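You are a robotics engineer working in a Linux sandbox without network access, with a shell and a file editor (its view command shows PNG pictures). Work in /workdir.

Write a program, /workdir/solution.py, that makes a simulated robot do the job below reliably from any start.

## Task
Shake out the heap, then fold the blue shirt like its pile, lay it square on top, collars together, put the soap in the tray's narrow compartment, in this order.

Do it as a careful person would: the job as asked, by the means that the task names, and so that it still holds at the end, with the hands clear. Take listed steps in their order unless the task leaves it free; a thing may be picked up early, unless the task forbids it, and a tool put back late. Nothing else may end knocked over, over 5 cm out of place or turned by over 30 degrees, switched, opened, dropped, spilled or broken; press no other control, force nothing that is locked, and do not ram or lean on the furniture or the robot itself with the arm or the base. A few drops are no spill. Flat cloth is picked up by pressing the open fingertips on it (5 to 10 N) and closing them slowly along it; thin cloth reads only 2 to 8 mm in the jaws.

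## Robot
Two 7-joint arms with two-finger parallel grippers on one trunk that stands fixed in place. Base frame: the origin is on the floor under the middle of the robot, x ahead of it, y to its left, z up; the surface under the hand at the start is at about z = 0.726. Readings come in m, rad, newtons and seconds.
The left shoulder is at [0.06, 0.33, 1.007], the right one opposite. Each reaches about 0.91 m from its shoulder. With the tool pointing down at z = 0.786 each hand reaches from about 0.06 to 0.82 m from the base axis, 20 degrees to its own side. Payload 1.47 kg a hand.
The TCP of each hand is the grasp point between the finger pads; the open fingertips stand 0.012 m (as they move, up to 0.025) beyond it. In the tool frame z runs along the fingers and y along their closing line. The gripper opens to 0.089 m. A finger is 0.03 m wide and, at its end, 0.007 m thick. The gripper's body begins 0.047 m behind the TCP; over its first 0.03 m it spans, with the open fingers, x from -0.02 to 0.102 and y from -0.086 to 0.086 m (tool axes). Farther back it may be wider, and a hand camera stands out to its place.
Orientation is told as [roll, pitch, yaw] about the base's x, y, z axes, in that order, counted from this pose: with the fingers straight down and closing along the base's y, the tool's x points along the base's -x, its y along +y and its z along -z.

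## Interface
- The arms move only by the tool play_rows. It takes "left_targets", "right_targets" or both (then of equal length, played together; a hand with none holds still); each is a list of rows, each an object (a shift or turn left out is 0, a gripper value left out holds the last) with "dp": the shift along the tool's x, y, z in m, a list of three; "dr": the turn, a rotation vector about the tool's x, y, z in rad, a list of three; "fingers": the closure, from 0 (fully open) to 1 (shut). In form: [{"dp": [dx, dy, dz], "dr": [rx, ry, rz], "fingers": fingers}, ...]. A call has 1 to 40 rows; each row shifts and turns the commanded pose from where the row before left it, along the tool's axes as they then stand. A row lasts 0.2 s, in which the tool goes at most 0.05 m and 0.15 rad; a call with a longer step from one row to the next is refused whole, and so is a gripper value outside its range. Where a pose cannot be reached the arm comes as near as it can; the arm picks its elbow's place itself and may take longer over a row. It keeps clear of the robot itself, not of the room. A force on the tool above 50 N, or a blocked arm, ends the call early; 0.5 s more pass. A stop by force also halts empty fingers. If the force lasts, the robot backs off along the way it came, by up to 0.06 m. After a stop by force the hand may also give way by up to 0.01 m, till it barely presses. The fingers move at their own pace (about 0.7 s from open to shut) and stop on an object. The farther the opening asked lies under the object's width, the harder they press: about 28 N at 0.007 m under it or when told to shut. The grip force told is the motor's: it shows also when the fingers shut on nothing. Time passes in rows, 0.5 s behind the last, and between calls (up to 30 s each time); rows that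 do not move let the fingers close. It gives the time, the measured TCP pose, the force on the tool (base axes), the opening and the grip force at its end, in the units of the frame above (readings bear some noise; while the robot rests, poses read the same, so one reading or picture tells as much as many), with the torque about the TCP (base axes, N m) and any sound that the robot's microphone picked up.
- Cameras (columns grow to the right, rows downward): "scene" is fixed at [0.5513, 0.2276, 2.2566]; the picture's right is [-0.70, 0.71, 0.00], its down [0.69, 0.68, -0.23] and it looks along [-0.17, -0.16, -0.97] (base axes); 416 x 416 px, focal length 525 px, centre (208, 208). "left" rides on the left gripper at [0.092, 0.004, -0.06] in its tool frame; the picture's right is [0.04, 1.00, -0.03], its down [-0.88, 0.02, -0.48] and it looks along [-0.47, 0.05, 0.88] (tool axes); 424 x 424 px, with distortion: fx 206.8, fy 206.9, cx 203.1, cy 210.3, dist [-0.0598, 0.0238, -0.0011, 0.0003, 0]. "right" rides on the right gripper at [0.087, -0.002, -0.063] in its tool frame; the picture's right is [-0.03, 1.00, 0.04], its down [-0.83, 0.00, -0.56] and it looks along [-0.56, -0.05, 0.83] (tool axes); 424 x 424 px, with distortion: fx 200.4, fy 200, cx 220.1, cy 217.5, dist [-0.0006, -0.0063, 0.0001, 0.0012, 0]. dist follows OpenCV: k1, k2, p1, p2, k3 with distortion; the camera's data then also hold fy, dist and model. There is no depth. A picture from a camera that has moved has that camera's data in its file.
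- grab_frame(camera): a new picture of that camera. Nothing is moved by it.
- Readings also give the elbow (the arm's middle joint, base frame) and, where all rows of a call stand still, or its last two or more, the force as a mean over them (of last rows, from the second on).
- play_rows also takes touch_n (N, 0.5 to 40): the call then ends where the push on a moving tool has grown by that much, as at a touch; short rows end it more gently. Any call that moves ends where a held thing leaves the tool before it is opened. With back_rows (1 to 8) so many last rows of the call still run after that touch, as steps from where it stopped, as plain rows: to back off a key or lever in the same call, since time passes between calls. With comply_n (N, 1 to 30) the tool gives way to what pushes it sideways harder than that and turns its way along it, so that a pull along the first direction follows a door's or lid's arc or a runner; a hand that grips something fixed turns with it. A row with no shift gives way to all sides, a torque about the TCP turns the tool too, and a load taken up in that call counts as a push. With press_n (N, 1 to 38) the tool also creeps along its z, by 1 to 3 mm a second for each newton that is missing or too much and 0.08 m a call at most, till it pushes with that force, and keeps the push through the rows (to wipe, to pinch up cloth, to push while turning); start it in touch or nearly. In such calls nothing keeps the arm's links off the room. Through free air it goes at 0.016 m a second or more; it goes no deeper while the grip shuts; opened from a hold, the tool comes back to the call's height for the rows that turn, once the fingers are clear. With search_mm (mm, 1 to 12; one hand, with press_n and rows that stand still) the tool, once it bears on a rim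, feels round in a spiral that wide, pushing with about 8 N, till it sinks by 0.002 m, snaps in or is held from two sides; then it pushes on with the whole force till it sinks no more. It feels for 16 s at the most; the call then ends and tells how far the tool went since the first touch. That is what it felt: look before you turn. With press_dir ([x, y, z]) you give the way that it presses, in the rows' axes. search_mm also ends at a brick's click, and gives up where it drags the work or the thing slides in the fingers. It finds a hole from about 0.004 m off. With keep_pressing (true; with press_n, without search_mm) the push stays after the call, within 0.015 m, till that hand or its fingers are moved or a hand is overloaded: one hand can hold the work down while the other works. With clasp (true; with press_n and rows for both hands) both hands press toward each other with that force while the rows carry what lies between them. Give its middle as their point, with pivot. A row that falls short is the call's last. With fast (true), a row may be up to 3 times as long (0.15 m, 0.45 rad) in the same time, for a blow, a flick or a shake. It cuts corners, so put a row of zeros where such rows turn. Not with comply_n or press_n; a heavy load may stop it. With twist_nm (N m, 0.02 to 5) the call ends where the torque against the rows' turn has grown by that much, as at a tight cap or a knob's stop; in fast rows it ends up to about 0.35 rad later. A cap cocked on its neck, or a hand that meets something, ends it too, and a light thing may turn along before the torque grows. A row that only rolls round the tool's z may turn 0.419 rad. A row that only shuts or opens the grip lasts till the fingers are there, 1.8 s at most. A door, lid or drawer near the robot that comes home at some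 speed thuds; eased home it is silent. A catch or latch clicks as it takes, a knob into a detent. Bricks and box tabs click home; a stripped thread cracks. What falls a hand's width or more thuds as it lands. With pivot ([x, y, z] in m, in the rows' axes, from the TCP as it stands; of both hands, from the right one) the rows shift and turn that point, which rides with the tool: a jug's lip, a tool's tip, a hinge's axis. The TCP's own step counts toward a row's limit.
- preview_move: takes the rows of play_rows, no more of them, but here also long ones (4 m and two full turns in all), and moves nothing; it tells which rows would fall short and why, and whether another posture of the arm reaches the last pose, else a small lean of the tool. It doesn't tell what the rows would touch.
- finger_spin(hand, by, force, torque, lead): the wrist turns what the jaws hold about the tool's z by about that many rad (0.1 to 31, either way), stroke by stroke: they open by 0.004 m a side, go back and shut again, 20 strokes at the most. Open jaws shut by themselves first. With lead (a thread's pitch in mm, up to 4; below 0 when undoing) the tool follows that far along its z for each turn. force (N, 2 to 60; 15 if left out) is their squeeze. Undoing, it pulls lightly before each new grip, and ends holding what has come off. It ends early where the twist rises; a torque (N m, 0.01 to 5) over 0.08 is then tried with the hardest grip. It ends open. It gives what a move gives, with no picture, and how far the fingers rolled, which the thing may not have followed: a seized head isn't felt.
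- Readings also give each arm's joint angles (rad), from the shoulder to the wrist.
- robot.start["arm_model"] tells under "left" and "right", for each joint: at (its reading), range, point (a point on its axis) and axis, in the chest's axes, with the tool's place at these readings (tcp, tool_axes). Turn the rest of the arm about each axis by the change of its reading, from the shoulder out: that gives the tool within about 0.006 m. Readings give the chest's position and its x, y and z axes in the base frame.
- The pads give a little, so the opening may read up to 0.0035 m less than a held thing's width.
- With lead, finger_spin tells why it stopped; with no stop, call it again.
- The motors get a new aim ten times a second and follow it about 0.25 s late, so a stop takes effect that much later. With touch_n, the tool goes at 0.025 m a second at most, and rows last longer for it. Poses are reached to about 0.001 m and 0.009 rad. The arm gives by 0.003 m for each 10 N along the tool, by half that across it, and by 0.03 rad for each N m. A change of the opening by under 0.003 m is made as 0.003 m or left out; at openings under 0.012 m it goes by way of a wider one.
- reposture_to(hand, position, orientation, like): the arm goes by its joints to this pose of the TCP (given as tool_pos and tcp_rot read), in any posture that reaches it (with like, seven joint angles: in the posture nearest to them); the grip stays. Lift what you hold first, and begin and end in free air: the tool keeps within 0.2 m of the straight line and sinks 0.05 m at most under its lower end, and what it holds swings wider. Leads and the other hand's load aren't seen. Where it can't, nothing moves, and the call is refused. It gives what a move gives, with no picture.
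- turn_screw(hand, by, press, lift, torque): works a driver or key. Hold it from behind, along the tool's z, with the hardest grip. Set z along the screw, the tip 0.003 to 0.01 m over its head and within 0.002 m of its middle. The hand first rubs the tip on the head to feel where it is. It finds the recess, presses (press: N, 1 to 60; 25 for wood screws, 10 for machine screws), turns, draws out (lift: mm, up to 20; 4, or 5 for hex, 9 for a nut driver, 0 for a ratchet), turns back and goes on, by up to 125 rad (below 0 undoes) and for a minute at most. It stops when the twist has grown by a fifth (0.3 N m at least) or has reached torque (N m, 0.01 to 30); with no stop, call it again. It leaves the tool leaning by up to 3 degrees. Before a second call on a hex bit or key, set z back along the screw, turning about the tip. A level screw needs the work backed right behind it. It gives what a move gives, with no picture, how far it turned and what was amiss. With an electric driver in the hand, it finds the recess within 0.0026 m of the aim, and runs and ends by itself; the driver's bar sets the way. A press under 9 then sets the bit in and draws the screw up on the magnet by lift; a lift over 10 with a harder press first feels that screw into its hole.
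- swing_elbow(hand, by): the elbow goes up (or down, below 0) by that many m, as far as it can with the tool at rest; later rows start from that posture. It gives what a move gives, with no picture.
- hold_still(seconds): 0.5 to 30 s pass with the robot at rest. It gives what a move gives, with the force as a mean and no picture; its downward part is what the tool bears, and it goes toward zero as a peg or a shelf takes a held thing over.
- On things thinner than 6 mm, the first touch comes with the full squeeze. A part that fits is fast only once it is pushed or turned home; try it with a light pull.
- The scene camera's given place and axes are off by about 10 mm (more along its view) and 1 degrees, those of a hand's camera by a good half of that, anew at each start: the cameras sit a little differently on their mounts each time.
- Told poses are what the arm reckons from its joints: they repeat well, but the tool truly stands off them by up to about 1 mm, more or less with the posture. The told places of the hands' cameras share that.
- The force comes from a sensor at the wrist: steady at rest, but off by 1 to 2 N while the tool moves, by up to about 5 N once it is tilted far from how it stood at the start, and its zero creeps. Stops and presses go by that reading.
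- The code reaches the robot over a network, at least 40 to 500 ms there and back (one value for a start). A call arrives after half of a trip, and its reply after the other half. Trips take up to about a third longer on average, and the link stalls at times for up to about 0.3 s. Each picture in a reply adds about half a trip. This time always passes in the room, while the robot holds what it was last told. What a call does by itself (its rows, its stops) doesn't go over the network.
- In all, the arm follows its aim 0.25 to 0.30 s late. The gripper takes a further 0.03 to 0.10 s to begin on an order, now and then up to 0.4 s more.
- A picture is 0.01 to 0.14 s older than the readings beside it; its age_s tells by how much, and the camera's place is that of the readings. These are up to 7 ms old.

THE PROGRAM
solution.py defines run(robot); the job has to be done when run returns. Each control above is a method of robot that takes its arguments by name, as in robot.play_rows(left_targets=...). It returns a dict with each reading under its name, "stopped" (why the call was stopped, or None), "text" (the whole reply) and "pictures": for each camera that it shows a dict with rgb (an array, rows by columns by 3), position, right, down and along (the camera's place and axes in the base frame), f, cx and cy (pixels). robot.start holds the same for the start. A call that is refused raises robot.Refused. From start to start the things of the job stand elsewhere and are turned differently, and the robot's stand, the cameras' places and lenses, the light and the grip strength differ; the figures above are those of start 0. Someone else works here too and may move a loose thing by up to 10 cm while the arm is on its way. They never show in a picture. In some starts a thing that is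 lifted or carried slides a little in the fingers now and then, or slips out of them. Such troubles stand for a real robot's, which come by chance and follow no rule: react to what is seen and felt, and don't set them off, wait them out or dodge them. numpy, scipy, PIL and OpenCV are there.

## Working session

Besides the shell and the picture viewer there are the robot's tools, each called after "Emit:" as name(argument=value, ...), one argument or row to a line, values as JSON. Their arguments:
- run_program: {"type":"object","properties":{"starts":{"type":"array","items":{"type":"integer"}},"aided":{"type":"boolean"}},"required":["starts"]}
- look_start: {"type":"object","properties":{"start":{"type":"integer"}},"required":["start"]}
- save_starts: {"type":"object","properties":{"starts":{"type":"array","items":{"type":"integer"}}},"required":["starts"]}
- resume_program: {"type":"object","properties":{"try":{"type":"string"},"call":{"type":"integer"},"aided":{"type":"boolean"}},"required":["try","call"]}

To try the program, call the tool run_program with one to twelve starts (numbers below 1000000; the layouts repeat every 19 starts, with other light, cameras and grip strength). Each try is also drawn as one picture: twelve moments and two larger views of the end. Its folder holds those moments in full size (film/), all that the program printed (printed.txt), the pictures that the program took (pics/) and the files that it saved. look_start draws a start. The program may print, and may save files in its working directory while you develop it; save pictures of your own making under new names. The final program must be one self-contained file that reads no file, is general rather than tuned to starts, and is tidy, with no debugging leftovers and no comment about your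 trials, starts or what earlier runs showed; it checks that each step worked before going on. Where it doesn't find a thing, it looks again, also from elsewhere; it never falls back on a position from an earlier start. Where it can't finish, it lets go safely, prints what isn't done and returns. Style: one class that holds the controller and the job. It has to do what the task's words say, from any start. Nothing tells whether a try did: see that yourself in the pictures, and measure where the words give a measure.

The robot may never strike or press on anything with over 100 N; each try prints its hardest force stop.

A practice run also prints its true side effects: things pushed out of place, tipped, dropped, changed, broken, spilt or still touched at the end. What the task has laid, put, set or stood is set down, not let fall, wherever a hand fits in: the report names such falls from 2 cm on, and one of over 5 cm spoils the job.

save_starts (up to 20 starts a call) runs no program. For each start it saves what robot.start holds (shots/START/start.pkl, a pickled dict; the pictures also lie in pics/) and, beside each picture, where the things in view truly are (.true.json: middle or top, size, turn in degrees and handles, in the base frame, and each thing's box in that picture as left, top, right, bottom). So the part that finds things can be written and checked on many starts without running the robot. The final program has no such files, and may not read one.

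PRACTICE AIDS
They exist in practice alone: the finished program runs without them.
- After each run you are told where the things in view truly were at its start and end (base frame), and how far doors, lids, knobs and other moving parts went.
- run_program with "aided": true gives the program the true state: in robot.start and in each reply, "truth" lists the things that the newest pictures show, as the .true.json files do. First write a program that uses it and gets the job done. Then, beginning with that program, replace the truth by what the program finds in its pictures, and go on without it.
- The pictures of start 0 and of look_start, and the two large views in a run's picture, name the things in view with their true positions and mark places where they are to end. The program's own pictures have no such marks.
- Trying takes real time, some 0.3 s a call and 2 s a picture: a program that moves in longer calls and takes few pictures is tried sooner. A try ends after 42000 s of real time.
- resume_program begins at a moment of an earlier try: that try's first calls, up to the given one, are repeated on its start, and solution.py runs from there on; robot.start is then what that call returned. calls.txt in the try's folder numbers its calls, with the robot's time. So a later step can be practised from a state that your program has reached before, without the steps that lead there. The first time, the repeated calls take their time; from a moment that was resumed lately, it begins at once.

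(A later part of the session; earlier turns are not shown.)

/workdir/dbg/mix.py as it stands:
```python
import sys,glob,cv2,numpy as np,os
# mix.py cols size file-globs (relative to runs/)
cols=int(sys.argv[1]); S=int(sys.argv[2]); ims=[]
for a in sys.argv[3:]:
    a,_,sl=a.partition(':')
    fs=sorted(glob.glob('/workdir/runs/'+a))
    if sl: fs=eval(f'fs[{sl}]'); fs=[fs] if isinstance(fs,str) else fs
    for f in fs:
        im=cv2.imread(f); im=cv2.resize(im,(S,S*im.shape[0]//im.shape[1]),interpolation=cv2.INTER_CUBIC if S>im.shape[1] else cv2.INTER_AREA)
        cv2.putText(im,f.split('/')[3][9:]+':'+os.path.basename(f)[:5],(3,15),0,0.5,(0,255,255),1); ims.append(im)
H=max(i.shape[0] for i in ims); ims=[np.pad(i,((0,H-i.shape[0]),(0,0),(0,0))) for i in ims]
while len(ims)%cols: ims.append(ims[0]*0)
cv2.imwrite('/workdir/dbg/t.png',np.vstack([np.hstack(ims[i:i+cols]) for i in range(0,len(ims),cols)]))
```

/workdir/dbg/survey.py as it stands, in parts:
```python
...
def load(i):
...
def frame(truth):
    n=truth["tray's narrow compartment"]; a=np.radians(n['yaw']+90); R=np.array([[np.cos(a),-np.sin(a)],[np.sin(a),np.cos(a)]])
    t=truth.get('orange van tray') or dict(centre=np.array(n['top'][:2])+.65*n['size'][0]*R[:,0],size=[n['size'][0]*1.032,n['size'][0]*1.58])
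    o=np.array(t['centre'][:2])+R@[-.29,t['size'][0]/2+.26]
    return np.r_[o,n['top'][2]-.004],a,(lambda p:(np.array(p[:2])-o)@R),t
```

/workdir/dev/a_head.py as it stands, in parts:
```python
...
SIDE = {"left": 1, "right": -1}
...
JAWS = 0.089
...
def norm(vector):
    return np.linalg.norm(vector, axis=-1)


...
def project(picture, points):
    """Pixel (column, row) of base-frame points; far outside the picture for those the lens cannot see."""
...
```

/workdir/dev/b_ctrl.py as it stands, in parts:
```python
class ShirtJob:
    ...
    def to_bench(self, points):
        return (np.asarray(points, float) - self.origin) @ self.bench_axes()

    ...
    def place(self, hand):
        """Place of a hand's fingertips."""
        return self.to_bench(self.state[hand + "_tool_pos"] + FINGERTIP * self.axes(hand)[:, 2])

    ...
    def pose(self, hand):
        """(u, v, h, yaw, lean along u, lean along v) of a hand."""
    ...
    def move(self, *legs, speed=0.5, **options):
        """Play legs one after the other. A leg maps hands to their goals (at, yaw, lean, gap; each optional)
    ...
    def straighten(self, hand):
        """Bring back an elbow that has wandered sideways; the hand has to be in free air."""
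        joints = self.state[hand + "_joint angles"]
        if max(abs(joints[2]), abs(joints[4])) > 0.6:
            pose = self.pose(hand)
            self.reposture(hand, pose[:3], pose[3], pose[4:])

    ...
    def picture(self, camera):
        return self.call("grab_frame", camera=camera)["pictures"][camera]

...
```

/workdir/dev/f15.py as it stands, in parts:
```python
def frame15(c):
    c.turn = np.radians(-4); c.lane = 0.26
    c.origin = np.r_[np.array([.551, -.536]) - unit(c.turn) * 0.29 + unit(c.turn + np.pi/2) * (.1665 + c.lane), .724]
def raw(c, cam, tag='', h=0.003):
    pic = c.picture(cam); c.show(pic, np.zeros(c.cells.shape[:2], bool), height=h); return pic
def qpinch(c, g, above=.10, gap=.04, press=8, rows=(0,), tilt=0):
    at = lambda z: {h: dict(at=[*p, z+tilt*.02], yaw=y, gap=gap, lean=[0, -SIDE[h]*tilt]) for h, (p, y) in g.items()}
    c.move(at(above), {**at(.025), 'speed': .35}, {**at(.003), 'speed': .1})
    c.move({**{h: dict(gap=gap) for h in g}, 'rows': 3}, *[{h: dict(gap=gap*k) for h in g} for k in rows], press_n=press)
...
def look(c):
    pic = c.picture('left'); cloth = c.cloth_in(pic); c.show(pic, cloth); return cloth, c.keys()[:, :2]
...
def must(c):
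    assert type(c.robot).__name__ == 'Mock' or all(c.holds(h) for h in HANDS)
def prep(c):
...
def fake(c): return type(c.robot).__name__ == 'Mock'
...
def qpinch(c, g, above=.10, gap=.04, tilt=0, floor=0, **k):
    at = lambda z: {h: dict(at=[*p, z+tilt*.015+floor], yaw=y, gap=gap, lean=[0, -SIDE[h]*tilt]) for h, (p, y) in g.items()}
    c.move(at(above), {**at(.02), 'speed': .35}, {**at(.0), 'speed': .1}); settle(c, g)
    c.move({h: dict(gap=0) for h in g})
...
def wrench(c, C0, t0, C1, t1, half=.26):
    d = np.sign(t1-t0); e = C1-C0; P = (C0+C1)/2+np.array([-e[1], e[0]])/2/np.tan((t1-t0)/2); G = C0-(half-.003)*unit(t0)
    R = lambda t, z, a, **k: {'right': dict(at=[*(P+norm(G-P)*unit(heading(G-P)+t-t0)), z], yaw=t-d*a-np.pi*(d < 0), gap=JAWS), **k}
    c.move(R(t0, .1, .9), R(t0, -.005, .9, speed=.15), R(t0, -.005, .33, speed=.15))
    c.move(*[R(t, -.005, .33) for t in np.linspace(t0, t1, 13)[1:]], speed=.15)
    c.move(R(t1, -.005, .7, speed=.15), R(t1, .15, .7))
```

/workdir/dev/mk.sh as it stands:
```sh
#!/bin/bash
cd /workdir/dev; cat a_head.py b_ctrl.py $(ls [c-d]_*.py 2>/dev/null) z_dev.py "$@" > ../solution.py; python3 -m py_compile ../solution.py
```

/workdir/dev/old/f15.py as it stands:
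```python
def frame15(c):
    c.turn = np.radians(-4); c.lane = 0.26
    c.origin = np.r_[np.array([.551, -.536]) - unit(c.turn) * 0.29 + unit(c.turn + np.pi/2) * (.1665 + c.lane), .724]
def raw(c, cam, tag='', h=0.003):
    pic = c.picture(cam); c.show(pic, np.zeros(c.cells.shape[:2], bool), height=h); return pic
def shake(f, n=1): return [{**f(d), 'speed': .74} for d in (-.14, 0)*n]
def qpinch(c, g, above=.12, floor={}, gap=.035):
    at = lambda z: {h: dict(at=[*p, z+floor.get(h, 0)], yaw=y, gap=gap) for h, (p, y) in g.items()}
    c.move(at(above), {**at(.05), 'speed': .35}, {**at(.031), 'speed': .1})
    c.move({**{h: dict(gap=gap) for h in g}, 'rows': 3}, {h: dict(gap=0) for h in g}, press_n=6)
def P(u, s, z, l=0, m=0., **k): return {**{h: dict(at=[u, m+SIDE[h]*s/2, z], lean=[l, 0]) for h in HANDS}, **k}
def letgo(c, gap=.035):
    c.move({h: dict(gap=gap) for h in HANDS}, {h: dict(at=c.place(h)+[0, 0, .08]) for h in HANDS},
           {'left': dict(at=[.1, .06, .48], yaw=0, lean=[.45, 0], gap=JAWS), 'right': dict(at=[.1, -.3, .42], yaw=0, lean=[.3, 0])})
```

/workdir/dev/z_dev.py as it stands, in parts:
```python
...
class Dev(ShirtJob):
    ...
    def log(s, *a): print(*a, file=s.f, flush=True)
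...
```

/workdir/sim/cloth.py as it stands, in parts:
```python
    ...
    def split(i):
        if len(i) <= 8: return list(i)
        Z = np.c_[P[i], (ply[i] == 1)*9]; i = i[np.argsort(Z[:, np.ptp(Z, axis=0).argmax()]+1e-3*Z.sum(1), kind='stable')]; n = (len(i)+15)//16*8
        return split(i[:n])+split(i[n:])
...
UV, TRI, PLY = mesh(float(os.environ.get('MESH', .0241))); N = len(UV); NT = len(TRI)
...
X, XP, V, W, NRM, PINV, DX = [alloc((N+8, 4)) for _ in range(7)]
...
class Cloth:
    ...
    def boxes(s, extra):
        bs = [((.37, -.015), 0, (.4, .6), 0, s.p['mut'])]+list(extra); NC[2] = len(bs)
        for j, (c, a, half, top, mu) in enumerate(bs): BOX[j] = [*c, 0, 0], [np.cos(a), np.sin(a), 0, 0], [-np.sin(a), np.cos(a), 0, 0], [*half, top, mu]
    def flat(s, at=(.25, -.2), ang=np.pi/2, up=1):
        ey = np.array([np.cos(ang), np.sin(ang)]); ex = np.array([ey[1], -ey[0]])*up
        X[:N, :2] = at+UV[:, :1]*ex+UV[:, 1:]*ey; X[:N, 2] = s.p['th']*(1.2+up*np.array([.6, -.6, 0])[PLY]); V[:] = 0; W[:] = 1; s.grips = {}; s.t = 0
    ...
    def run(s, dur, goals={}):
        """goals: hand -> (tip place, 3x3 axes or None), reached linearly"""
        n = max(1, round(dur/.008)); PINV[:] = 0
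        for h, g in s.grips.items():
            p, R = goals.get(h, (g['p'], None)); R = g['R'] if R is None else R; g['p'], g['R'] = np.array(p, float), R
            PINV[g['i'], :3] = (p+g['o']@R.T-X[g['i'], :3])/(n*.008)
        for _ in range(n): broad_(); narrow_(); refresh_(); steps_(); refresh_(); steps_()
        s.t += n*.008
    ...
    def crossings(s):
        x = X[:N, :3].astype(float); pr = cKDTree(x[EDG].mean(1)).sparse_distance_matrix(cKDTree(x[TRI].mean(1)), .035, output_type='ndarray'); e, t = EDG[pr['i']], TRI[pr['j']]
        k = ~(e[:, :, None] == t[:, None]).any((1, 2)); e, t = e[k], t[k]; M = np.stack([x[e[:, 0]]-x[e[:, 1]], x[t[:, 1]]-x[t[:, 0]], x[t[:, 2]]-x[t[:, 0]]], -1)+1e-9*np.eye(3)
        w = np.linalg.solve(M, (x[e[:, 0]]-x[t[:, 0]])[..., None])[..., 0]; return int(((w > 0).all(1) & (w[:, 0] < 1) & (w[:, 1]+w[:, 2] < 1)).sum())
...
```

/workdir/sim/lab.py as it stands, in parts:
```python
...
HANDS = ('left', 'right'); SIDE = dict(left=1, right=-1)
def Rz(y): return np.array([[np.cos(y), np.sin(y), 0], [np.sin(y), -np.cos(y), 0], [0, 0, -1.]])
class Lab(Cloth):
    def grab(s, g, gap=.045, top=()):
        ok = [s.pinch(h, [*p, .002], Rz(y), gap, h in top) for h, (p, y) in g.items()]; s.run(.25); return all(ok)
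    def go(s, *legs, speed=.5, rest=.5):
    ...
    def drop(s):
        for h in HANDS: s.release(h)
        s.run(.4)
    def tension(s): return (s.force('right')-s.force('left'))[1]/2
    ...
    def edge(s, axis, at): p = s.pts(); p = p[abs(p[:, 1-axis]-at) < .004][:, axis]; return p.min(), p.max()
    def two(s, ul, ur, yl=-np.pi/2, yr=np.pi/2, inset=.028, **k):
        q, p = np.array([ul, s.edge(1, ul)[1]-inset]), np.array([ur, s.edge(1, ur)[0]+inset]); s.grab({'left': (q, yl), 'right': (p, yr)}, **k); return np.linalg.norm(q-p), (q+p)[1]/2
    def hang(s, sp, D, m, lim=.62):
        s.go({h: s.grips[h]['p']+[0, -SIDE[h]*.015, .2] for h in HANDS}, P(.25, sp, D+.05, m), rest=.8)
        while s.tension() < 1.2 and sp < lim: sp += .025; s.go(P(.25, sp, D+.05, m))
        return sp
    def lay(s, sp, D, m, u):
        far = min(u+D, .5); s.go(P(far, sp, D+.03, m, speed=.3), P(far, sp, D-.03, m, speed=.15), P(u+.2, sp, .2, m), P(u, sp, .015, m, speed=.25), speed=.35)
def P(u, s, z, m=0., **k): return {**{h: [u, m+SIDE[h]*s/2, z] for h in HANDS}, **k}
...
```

View /workdir/dbg/t.png

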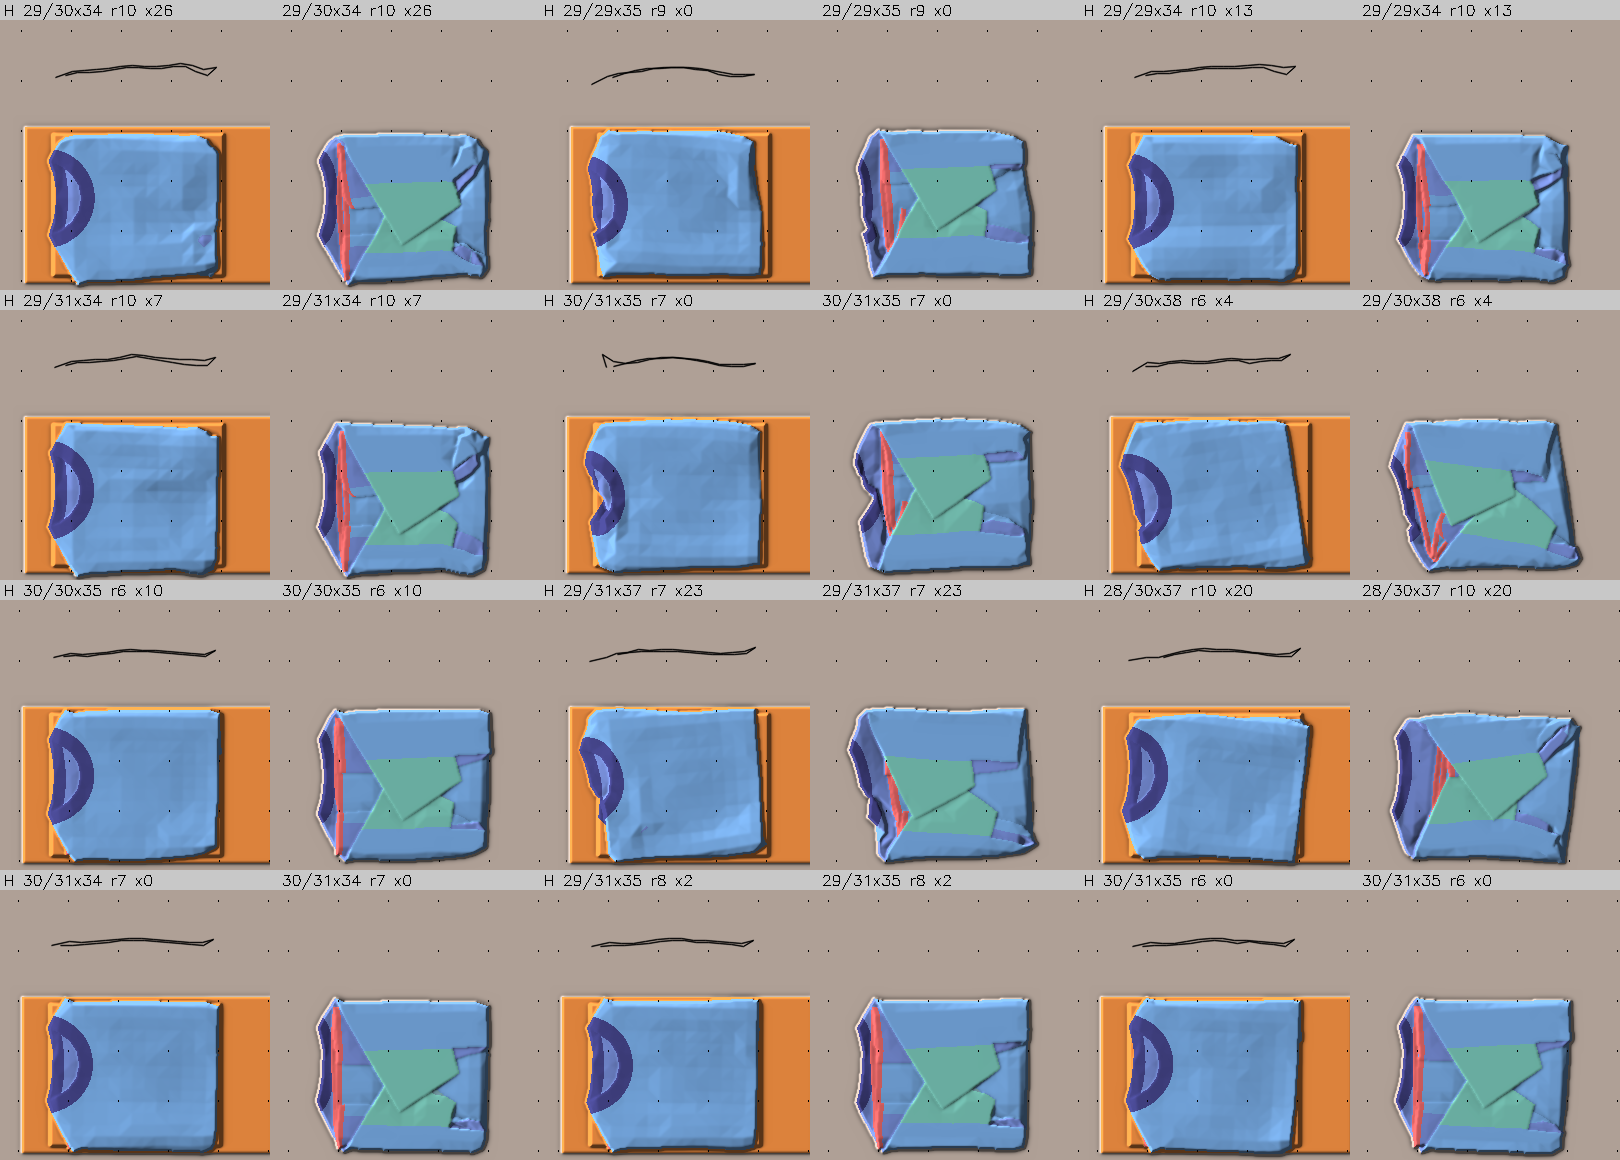

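```bash
cd /workdir; python3 - <<'EOF'
import sys; sys.path.insert(0,'dbg')
from survey import *
np.set_printoptions(precision=2,suppress=True)
for i in range(4,19):
    st,pics,truth=load(i)
    try: o,a,B,t=frame(truth)
    except KeyError: print(i,list(truth)); continue
    print(i,'yaw %.0f'%np.degrees(a),'L',B([.06,.33]),'R',B([.06,-.33]),'heap',B(truth['blue shirt']['centre']),'soap',B(truth['soap']['centre']),np.array(t['size'][:2]),truth.get('folded blue shirt',{}).get('size'))
EOF
cat > dev/e17.py <<'EOF'
def letgo(c, gap=.045, v=.16):
    c.move({**{h: dict(gap=gap) for h in HANDS}, 'rows': 2}, {**{h: dict(at=c.place(h)+[0, 0, .14], lean=c.pose(h)[4:]) for h in HANDS}, 'speed': .3},
           {'left': dict(at=[.12, v, .48], yaw=0, lean=[.45, 0], gap=JAWS), 'right': dict(at=[.1, -.4, .42], yaw=0, lean=[.3, 0])})
    for h in HANDS: c.straighten(h)
def experiment(c):
    frame15(c); m = .09; prep(c); f = fake(c)
    qpinch(c, {'left': ([.085,-.075], -np.pi/2), 'right': ([.42,-.075], 0)}, .14)
    s = hang(c, .53, .58, m, np.pi/2); lay(c, s, .52, m, 0); letgo(c); cloth, K = look(c)
    S = K[2+K[2:4,0].argmax()]
    s, _ = two(c, cloth, .35 if f else S[0]-.095, .4 if f else K[:2,0].max()-.03, 0, 0); m = .07
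    s = hang(c, .51, .62, m, np.pi/2); lay(c, s, .58, m, 0); letgo(c); cloth, K = look(c)
    if f: p, q = np.array([.44, .1]), np.array([.02, .1])
    else:
        vp, vq = edge(c, cloth, 1, .38, 0)[0]+.31, edge(c, cloth, 1, .05, 0)[0]+.31
        p, q = np.array([edge(c, cloth, 0, vp, 0)[1]-.026, vp]), np.array([edge(c, cloth, 0, vq, 0)[0]+.02, vq])
    qpinch(c, {'left': (p, 0), 'right': (q, 0)}, gap=.045); must(c); s = norm(p-q)+.01
    R = lambda u, v, z, t, y, l=0, **k: {**{h: dict(at=[*([u, v]+SIDE[h]*s/2*unit(t)), z], yaw=t+y, lean=[l, 0]) for h in HANDS}, **k}
    c.move(R(.23, .1, .2, .1, 0), R(.23, .12, .36, .6, 0), R(.2, .2, .4, 1.1, -.5), R(.04, .28, .4, np.pi/2, -np.pi/2), speed=.35); must(c)
    c.move(P(.04, s, .34, 0, .28, speed=.15), P(.36, s, .05, 0, .28), P(.41, s, .015, 0, .28, speed=.15), speed=.3); letgo(c, v=.25); cloth, K = look(c)
    C0, C1 = np.array([.29, -.4265]), np.array([.16, -.275]); wrench(c, C0, 0, C1, np.pi/2); c.straighten('right'); raw(c, 'scene', h=.04); raw(c, 'left', h=.04)
    t = c.truth['orange van tray' if f else 'folded blue shirt']; T = c.to_bench(t['centre'])[:2]; c.log(T, t['yaw'])
    if f or norm(T-[.16, -.235]) > .04: T = np.array([.16, -.235])
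    v = .145 if f else K[4, 1]-.135; a, b = edge(c, cloth, 0, v, (.1, .42)); hem = .12 if f else K[K[:2, 1].argmin(), 0]; c.log(a, b, hem)
    a = max(a, hem)+.028; b -= .024; s = b-a+.01; u = (a+b)/2
    qpinch(c, {'left': ([a, v], 0), 'right': ([b, v], 0)}, gap=.06); must(c)
    c.move(R(u, v, .15, np.pi, -np.pi), speed=.25); raw(c, 'scene'); c.picture('left'); c.picture('right')
    m = T[1]-.186+.03+s/2; f0 = .043; U = T[0]; F = lambda u, z, l=0, **k: R(U+u, m, z+f0, np.pi/2, -np.pi, l, **k)
    c.move(R(u, v, .35, 2.6, -np.pi), R(.15, .0, .54, 2., -np.pi, .4), F(-.10, .53, .5), speed=.35); must(c)
    c.move(F(-.10, .46, .5, speed=.15), F(.23, .215, .5), F(.08, .21, .3), F(-.04, .11, .3), F(-.11, .03, .3, speed=.15), speed=.3); raw(c, 'scene', h=.06)
    letgo(c, v=-.05); raw(c, 'left', h=.06); raw(c, 'scene', h=.06)
EOF
cd dev; ./mk.sh f15.py e17.py; python3 mock.py 15
cd ../sim; cat > gen.py <<'EOF'
from lab import *
import sys
def unit(a): return np.array([np.cos(a), np.sin(a)])
def heap(c, r):
    c.boxes([]); c.flat((.3, -.25), up=r.choice([-1, 1])); c.run(.1); i = r.randint(N); c.grab({'left': (X[i, :2], 0)})
    c.go({'left': [.24, .04, .7]}, speed=.7, rest=.8); X[:N, :2] = (X[:N, :2]-[.24, .04])@Rz(r.rand()*7)[:2, :2]*[1, -1]+[.24, .04]; V[:] = 0; g = c.grips['left']; g['o'] = (X[g['i'], :3]-g['p'])@g['R']
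    c.go(*[{'left': [*([.24, .04]+r.randn(2)*.04), z]} for z in (.55, .45, .35, .25, .15, .08)], speed=.5, rest=.2); c.drop()
def cycle(c, p, q, yp=0, yq=0, m=.13, H=.7):
    if not c.grab({'left': (p, yp), 'right': (q, yq)}, .04): c.drop(); return None
    d = np.linalg.norm(UV[c.grips['left']['i']][:, None]-UV[c.grips['right']['i']], axis=-1).min(); s = max(d, .1)
    c.go({h: c.grips[h]['p']+[0, 0, .2] for h in HANDS}, P(.25, s, H, m), speed=.6)
    while c.tension() < 1.2 and s < .78: s += .025; c.go(P(.25, s, H, m), rest=.3)
    c.go(P(.25, s, H-.12, m), P(.25, s, H, m), P(.25, s, H-.12, m), P(.25, s, H, m), speed=.7, rest=.2)
    c.go(P(.54, s, .62, m, speed=.4), P(.54, s, .52, m, speed=.3), P(.2, s, .2, m), P(0, s, .015, m, speed=.25), speed=.35, rest=.3); c.drop(); return s
if __name__ == '__main__':
  os.makedirs('data', exist_ok=True)
  for seed in range(int(sys.argv[1]), 400, 2):
    r = np.random.RandomState(seed); c = Lab(muc=r.uniform(.4, .7), mut=r.uniform(.4, .6), bend=r.uniform(1.5e-6, 4e-6), th=.0035); heap(c, r); rec = [(X.copy(), None, None, c.crossings())]
    for k in range(4):
        pts = c.pts(); pts = pts[pts[:, 0] > -.02]; hull = cv2.approxPolyDP(cv2.convexHull(pts.astype(np.float32)), .02, True)[:, 0]; n = len(hull)
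        e = np.roll(hull, -1, 0)-hull; a = np.arctan2(e[:, 1], e[:, 0]); sh = (a-np.roll(a, 1)) % (2*np.pi)
        w = np.linalg.norm(hull[:, None]-hull, axis=-1)**2*sh*sh[:, None]*(np.maximum(hull[:, :1], hull[:, 0]) > .08); i, j = divmod(r.choice(n*n, p=w.ravel()/w.sum()), n); g = []
        for t in sorted([hull[i], hull[j]], key=lambda t: -t[1]): d = t-pts[np.linalg.norm(pts-t, axis=1) < .05].mean(0); y = np.arctan2(d[1], d[0]); g += [t-.028*unit(y)]
        s = cycle(c, *g); rec.append((X.copy(), g, s, c.crossings()))
    pickle.dump(rec, open(f'data/{seed}.pkl', 'wb'))
EOF
(nohup python3 gen.py 0 > g0.log 2>&1 &); (nohup python3 gen.py 1 > g1.log 2>&1 &); sleep 45; cat g?.log; ls data
```

```text
4 yaw 5 L [-0.28  0.43] R [-0.33 -0.23] heap [0.19 0.12] soap [0.09 0.46] [0.31 0.48] None
5 yaw -3 L [-0.16  0.49] R [-0.12 -0.17] heap [0.25 0.06] soap [0.12 0.45] [0.32 0.49] [0.286, 0.372, 0.02]
6 yaw -8 L [-0.28  0.25] R [-0.18 -0.4 ] heap [0.25 0.05] soap [0.08 0.43] [0.32 0.48] [0.286, 0.372, 0.02]
7 yaw -6 L [-0.31  0.39] R [-0.24 -0.27] heap [0.24 0.04] soap [0.09 0.4 ] [0.32 0.5 ] [0.286, 0.372, 0.02]
8 yaw -4 L [-0.25  0.38] R [-0.2  -0.28] heap [0.24 0.03] soap [0.1  0.45] [0.32 0.49] [0.286, 0.372, 0.02]
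9 yaw -5 L [-0.26  0.43] R [-0.2  -0.23] heap [0.2 0.1] soap [0.12 0.38] [0.32 0.49] [0.286, 0.372, 0.02]
10 yaw -8 L [-0.3   0.46] R [-0.21 -0.2 ] heap [0.23 0.05] soap [0.11 0.38] [0.32 0.48] [0.286, 0.372, 0.02]
11 yaw 2 L [-0.1   0.41] R [-0.13 -0.25] heap [0.3  0.04] soap [0.19 0.47] [0.32 0.49] [0.286, 0.372, 0.02]
12 yaw -4 L [-0.3  0.3] R [-0.25 -0.36] heap [0.22 0.09] soap [0.1  0.34] [0.34 0.52] [0.286, 0.372, 0.02]
13 yaw 9 L [-0.18  0.48] R [-0.28 -0.18] heap [0.25 0.09] soap [0.14 0.47] [0.32 0.48] [0.286, 0.372, 0.02]
14 yaw 2 L [-0.13  0.57] R [-0.16 -0.09] heap [0.29 0.06] soap [0.14 0.46] [0.3  0.46] [0.286, 0.372, 0.02]
15 yaw -4 L [-0.26  0.4 ] R [-0.21 -0.26] heap [0.2  0.09] soap [0.07 0.39] [0.33 0.51] [0.286, 0.372, 0.02]
16 yaw 1 L [-0.18  0.52] R [-0.19 -0.14] heap [0.23 0.08] soap [0.12 0.38] [0.32 0.49] [0.286, 0.372, 0.02]
17 yaw 5 L [-0.22  0.42] R [-0.28 -0.24] heap [0.28 0.04] soap [0.13 0.47] [0.32 0.5 ] [0.286, 0.372, 0.02]
18 yaw 0 L [-0.12  0.51] R [-0.12 -0.15] heap [0.28 0.03] soap [0.12 0.46] [0.32 0.49] [0.286, 0.372, 0.02]
15 t=108 8:arms=-0.008 10:arms=0.005 28:rlim1=-0.0 29:rlim1=-0.02
0.pkl
1.pkl
2.pkl
3.pkl
```

Emit:
resume_program(
  try="004_start15",
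  call=31,
  aided=true,
)

```text
start 15: the program ran to its end; ended at 213 s after 52 calls; force stops 0; side effects: van tray was pushed out of place; shirt basket hangs over the edge; picture: runs/020_start15/film.png
truly, at the start (base frame, m): blue shirt middle [0.498, -0.016, 0.764], its own corners (two of the hem, then the upper outer ends) [[0.41, -0.032, 0.726], [0.532, -0.028, 0.725], [0.48, -0.176, 0.73], [0.438, 0.034, 0.725]], the middle of its top edge [0.613, -0.063, 0.728], 13% lying open; soap middle [0.388, 0.294, 0.738], turned -168.0 degrees; tray's narrow compartment top [0.341, -0.521, 0.728], turned -94.0 degrees
truly, at the end (base frame, m): blue shirt middle [0.43, -0.339, 0.782], its own corners (two of the hem, then the upper outer ends) [[0.415, -0.207, 0.78], [0.468, -0.209, 0.77], [0.367, -0.3, 0.769], [0.32, -0.245, 0.789]], the middle of its top edge [0.494, -0.159, 0.769], 27% lying open; soap middle [0.394, 0.319, 0.738], turned 179.0 degrees; tray's narrow compartment top [0.417, -0.589, 0.728], turned -6.0 degrees; folded blue shirt middle [0.447, -0.341, 0.758], turned -5.0 degrees
```

```bash
cd /workdir; ls sim/data | wc -l; sed -n '16,$p' runs/020_start15/log.txt | cut -c1-200; python3 dbg/mix.py 4 475 '020*/v*.png:1:' '020*/pics/*t.png:-3:-1'
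```

```text
128
[16] repo 2s t=119.5  l:[0.128 0.164 0.468] w=88.5 F=[1.1 0.5 0.3]
[17] pic left [43, -17, 0] [3, -19, 2] [11, 26, 1] [44, 34, 1] [10, 43, 4] 0.78
[0.348 0.37 ] [ 0.399 -0.144]
[18] play 7s t=123.2  l:[0.349 0.373 0.002] w=39.9 F=[-0.4  0.3  1.9] r:[ 0.4   -0.145  0.002] w=40.3 F=[-0.6  0.3  4.9]
[19] play 11s t=124.4  l:[0.349 0.373 0.002] w=40.3 F=[-1.3  0.3  4.6] r:[ 0.401 -0.145  0.002] w=40.7 F=[-3.1 -0.   9. ]
[20] play 64s t=130.8  l:[0.35  0.371 0.002] w=3.4 F=[-1.1 -0.6  6.2] r:[ 0.402 -0.146  0.003] w=5.3 F=[-0.5 -0.2  7.7]
[21] play 34s t=134.5  l:[0.249 0.324 0.666] w=3.4 F=[ 1.7 -0.2 -0.1] r:[ 0.253 -0.188  0.667] w=4.6 F=[-0.4  1.  -0.9]
[22] play 11s t=135.7  l:[0.25  0.338 0.67 ] w=3.4 F=[ 1.8 -0.1  0. ] r:[ 0.25  -0.198  0.67 ] w=4.6 F=[-0.6  0.8 -0.6]
[23] play 9s t=136.9  l:[0.25  0.35  0.669] w=3.4 F=[ 1.9 -1.1  0.3] r:[ 0.25  -0.209  0.671] w=4.6 F=[-0.5  2.3 -0.5]
[24] play 41s t=142.0  l:[-0.002  0.352  0.017] w=3.4 F=[ 0.3 -1.5 -0.2] r:[-0.003 -0.214  0.016] w=4.2 F=[0.4 1.7 0.1]
[25] play 20s t=146.2  l:[0.124 0.161 0.479] w=88.9 F=[0.9 0.8 0.1] r:[ 0.102 -0.397  0.419] w=44.5 F=[-0.4  0.2 -0.1]
[26] repo 1s t=148.1  l:[0.124 0.161 0.479] w=88.9 F=[1.2 0.5 0.2]
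[27] pic left [0, -21, 2] [46, -21, 1] [52, 32, 1] [5, 31, 2] [21, 43, 0] 0.87
[28] play 8s t=152.0  l:[0.432 0.103 0.006] w=46.0 F=[0.2 1.  6.4] r:[0.014 0.095 0.001] w=44.5 F=[-1.5 -0.6  5.9]
[29] play 66s t=158.4  l:[0.432 0.102 0.006] w=2.7 F=[1.1 0.5 5.5] r:[0.015 0.096 0.003] w=4.2 F=[-0.7 -0.2  7.7]
[30] play 32s t=162.0  l:[0.04  0.493 0.397] w=2.7 F=[-0.4 -4.9 -0.9] r:[0.039 0.067 0.397] w=4.6 F=[-0.5  4.3 -0.6]
[31] play 33s t=165.6  l:[0.41  0.497 0.018] w=2.7 F=[-0.3 -4.8  0. ] r:[0.408 0.065 0.014] w=4.6 F=[-1.3  4.8  0.5]
[32] play 27s t=170.7  l:[0.122 0.25  0.474] w=88.9 F=[0.9 0.6 0. ] r:[ 0.097 -0.401  0.42 ] w=44.5 F=[-0.4  0.1  0. ]
[33] pic left [14, 4, 0] [15, 44, 1] [20, 52, 0] [19, 7, 3] [7, 24, 0] 0.48
[34] play 2s t=175.0  r:[ 0.035 -0.428 -0.003] w=88.9 F=[ 2.3 -1.   0.9]
[35] play 7s t=178.7  r:[ 0.158 -0.532 -0.004] w=89.3 F=[-2.5 -0.8  5.2]
[36] play 2s t=181.6  r:[ 0.164 -0.528  0.147] w=88.9 F=[-0.1  0.2  0.2]
[37] repo 5s t=185.6  r:[ 0.164 -0.528  0.147] w=88.9 F=[-0.3  0.2  0.2]
[38] pic scene [14, 4, 0] [15, 44, 1] [20, 52, 0] [19, 7, 3] [7, 24, 0] 0.48
[39] pic left [14, 4, 0] [15, 44, 1] [20, 52, 0] [19, 7, 3] [7, 24, 0] 0.48
[ 0.173 -0.239] -5.0
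0.12999999999999945 0.44999999999999973 0.13929262998836928
[40] play 8s t=190.2  l:[0.167 0.106 0.002] w=60.0 F=[-1.   0.4  2.9] r:[0.426 0.108 0.005] w=60.4 F=[-0.1 -0.   4. ]
[41] play 12s t=191.4  l:[0.167 0.105 0.001] w=60.4 F=[-2.5  0.5  6. ] r:[0.426 0.107 0.004] w=61.2 F=[-0.8 -1.5  6.1]
[42] play 38s t=194.4  l:[0.171 0.103 0.005] w=8.0 F=[-0.8  0.5 11.1] r:[0.427 0.109 0.006] w=6.8 F=[0.2 0.4 7.5]
[43] play 20s t=196.1  l:[0.161 0.109 0.144] w=7.6 F=[ 2.3  0.2 -1.3] r:[0.428 0.107 0.14 ] w=6.5 F=[-2.6  0.1 -1.6]
[44] pic scene [14, 13, 8] [15, 39, 2] [21, 51, 0] [19, 10, 14] [8, 17, 3] 0.38
[45] pic left [14, 12, 7] [15, 39, 2] [21, 51, 0] [19, 10, 14] [8, 17, 3] 0.38
[46] pic right [14, 11, 7] [15, 39, 2] [21, 51, 0] [19, 10, 14] [8, 17, 3] 0.38
[47] play 45s t=201.9  l:[ 0.071 -0.128  0.575] w=7.2 F=[ 1.6 -2.9  0.3] r:[ 0.072 -0.395  0.574] w=6.5 F=[-0.1  4.3 -0.8]
[48] play 64s t=207.0  l:[ 0.067 -0.127  0.074] w=7.2 F=[ 0.6 -1.8  0.4] r:[ 0.063 -0.396  0.073] w=6.5 F=[0.  2.6 0.2]
[49] pic scene [13, -11, 6] [18, -11, 5] [9, -20, 5] [5, -15, 7] [21, -5, 5] 0.27
[50] play 30s t=211.9  l:[ 0.121 -0.052  0.479] w=88.9 F=[ 1.1  0.9 -0.1] r:[ 0.1   -0.4    0.421] w=45.2 F=[-0.6  0.5 -0.1]
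[51] pic left [13, -11, 6] [18, -11, 5] [9, -20, 5] [4, -15, 7] [21, -5, 5] 0.27
[52] pic scene [13, -11, 6] [18, -11, 5] [9, -20, 5] [4, -15, 7] [21, -5, 5] 0.27
```

View /workdir/dbg/t.png

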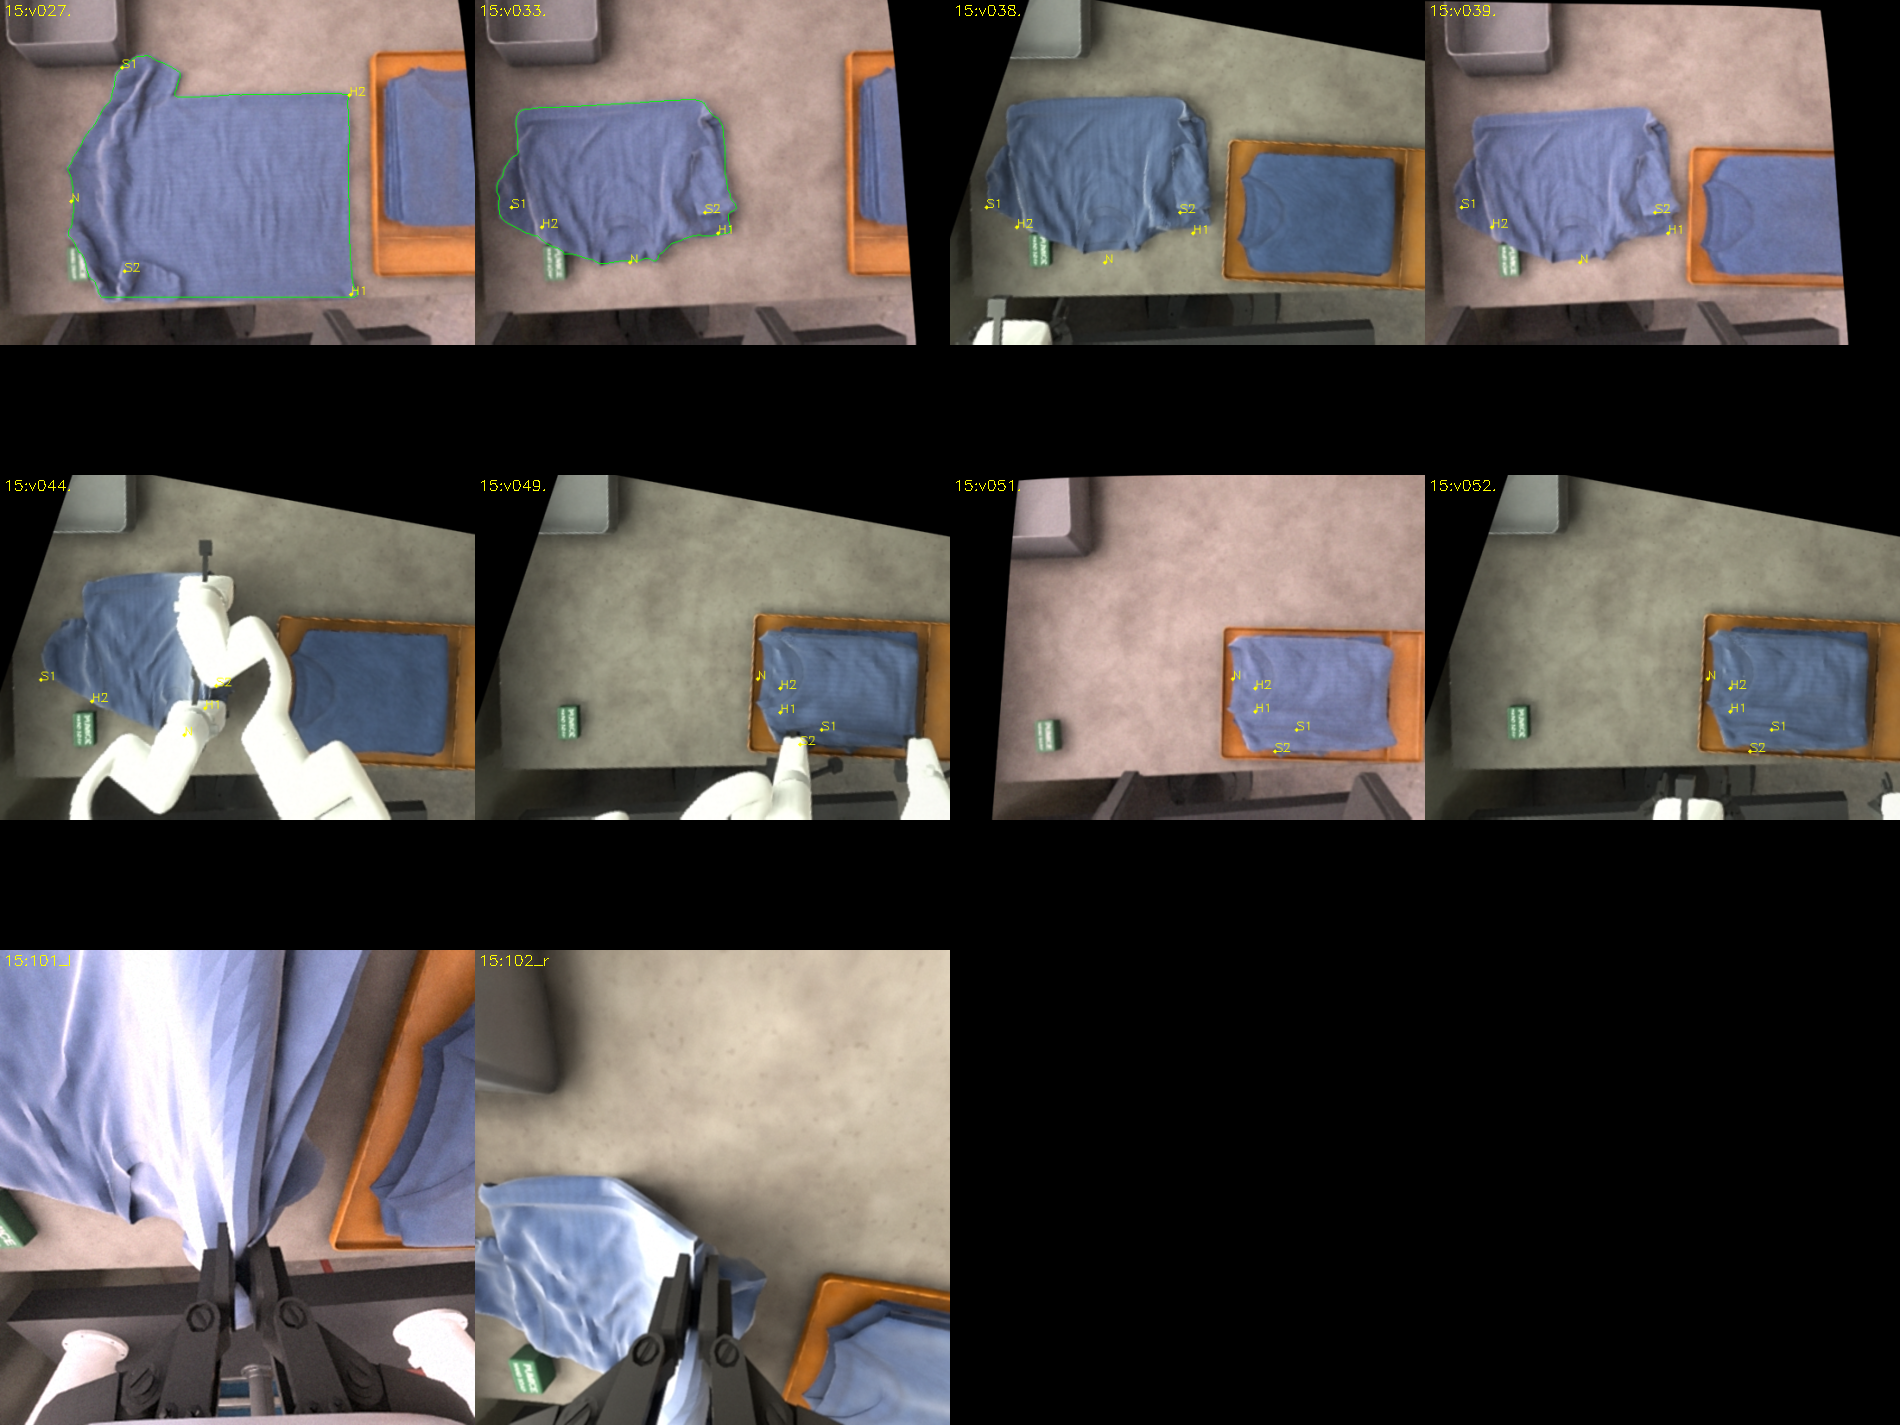

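```bash
cd /workdir; cat > dbg/zoom.py <<'EOF'
import pickle,sys,numpy as np,cv2,glob
sys.path.insert(0,'/workdir/dev')
from a_head import project
# zoom.py run:call:h:u0:v0:half ...
ims=[]
for a in sys.argv[1:]:
    run,n,h,u0,v0,half=a.split(':'); h,u0,v0,half=map(float,(h,u0,v0,half))
    name,k,r,f=pickle.load(open(glob.glob(f'/workdir/runs/{run}*/hist.pkl')[0],'rb'))[int(n)-1]
    p=list(r['pictures'].values())[0]; c,s=np.cos(f['turn']),np.sin(f['turn']); g=np.linspace(half,-half,600)
    U,V=np.meshgrid(u0+g,v0+g,indexing='ij')
    P=np.stack([c*U-s*V,s*U+c*V,U*0+h],-1)+f['origin']
    im=cv2.remap(p['rgb'][...,::-1].copy(),project(p,P).astype(np.float32),None,cv2.INTER_CUBIC)
    im=np.clip((im-im[200:400,200:400].mean())*1.8+130,0,255).astype(np.uint8)
    for x in np.arange(-3,4)*.1:
        for y in np.arange(-3,4)*.1: cv2.circle(im,(int(300+300*x/half),int(300+300*y/half)),2,(0,0,255),-1)
    ims.append(im)
while len(ims)%3: ims.append(ims[0]*0)
cv2.imwrite('/workdir/dbg/t.png',np.vstack([np.hstack(ims[i:i+3]) for i in range(0,len(ims),3)]))
EOF
python3 dbg/zoom.py 020:39:.044:.17:-.24:.25 020:51:.055:.17:-.24:.25 020:52:.055:.17:-.24:.25 020:27:.004:.28:.11:.36 020:33:.01:.26:.28:.33 020:38:.044:.17:-.24:.25
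```

```text
(no output)
```

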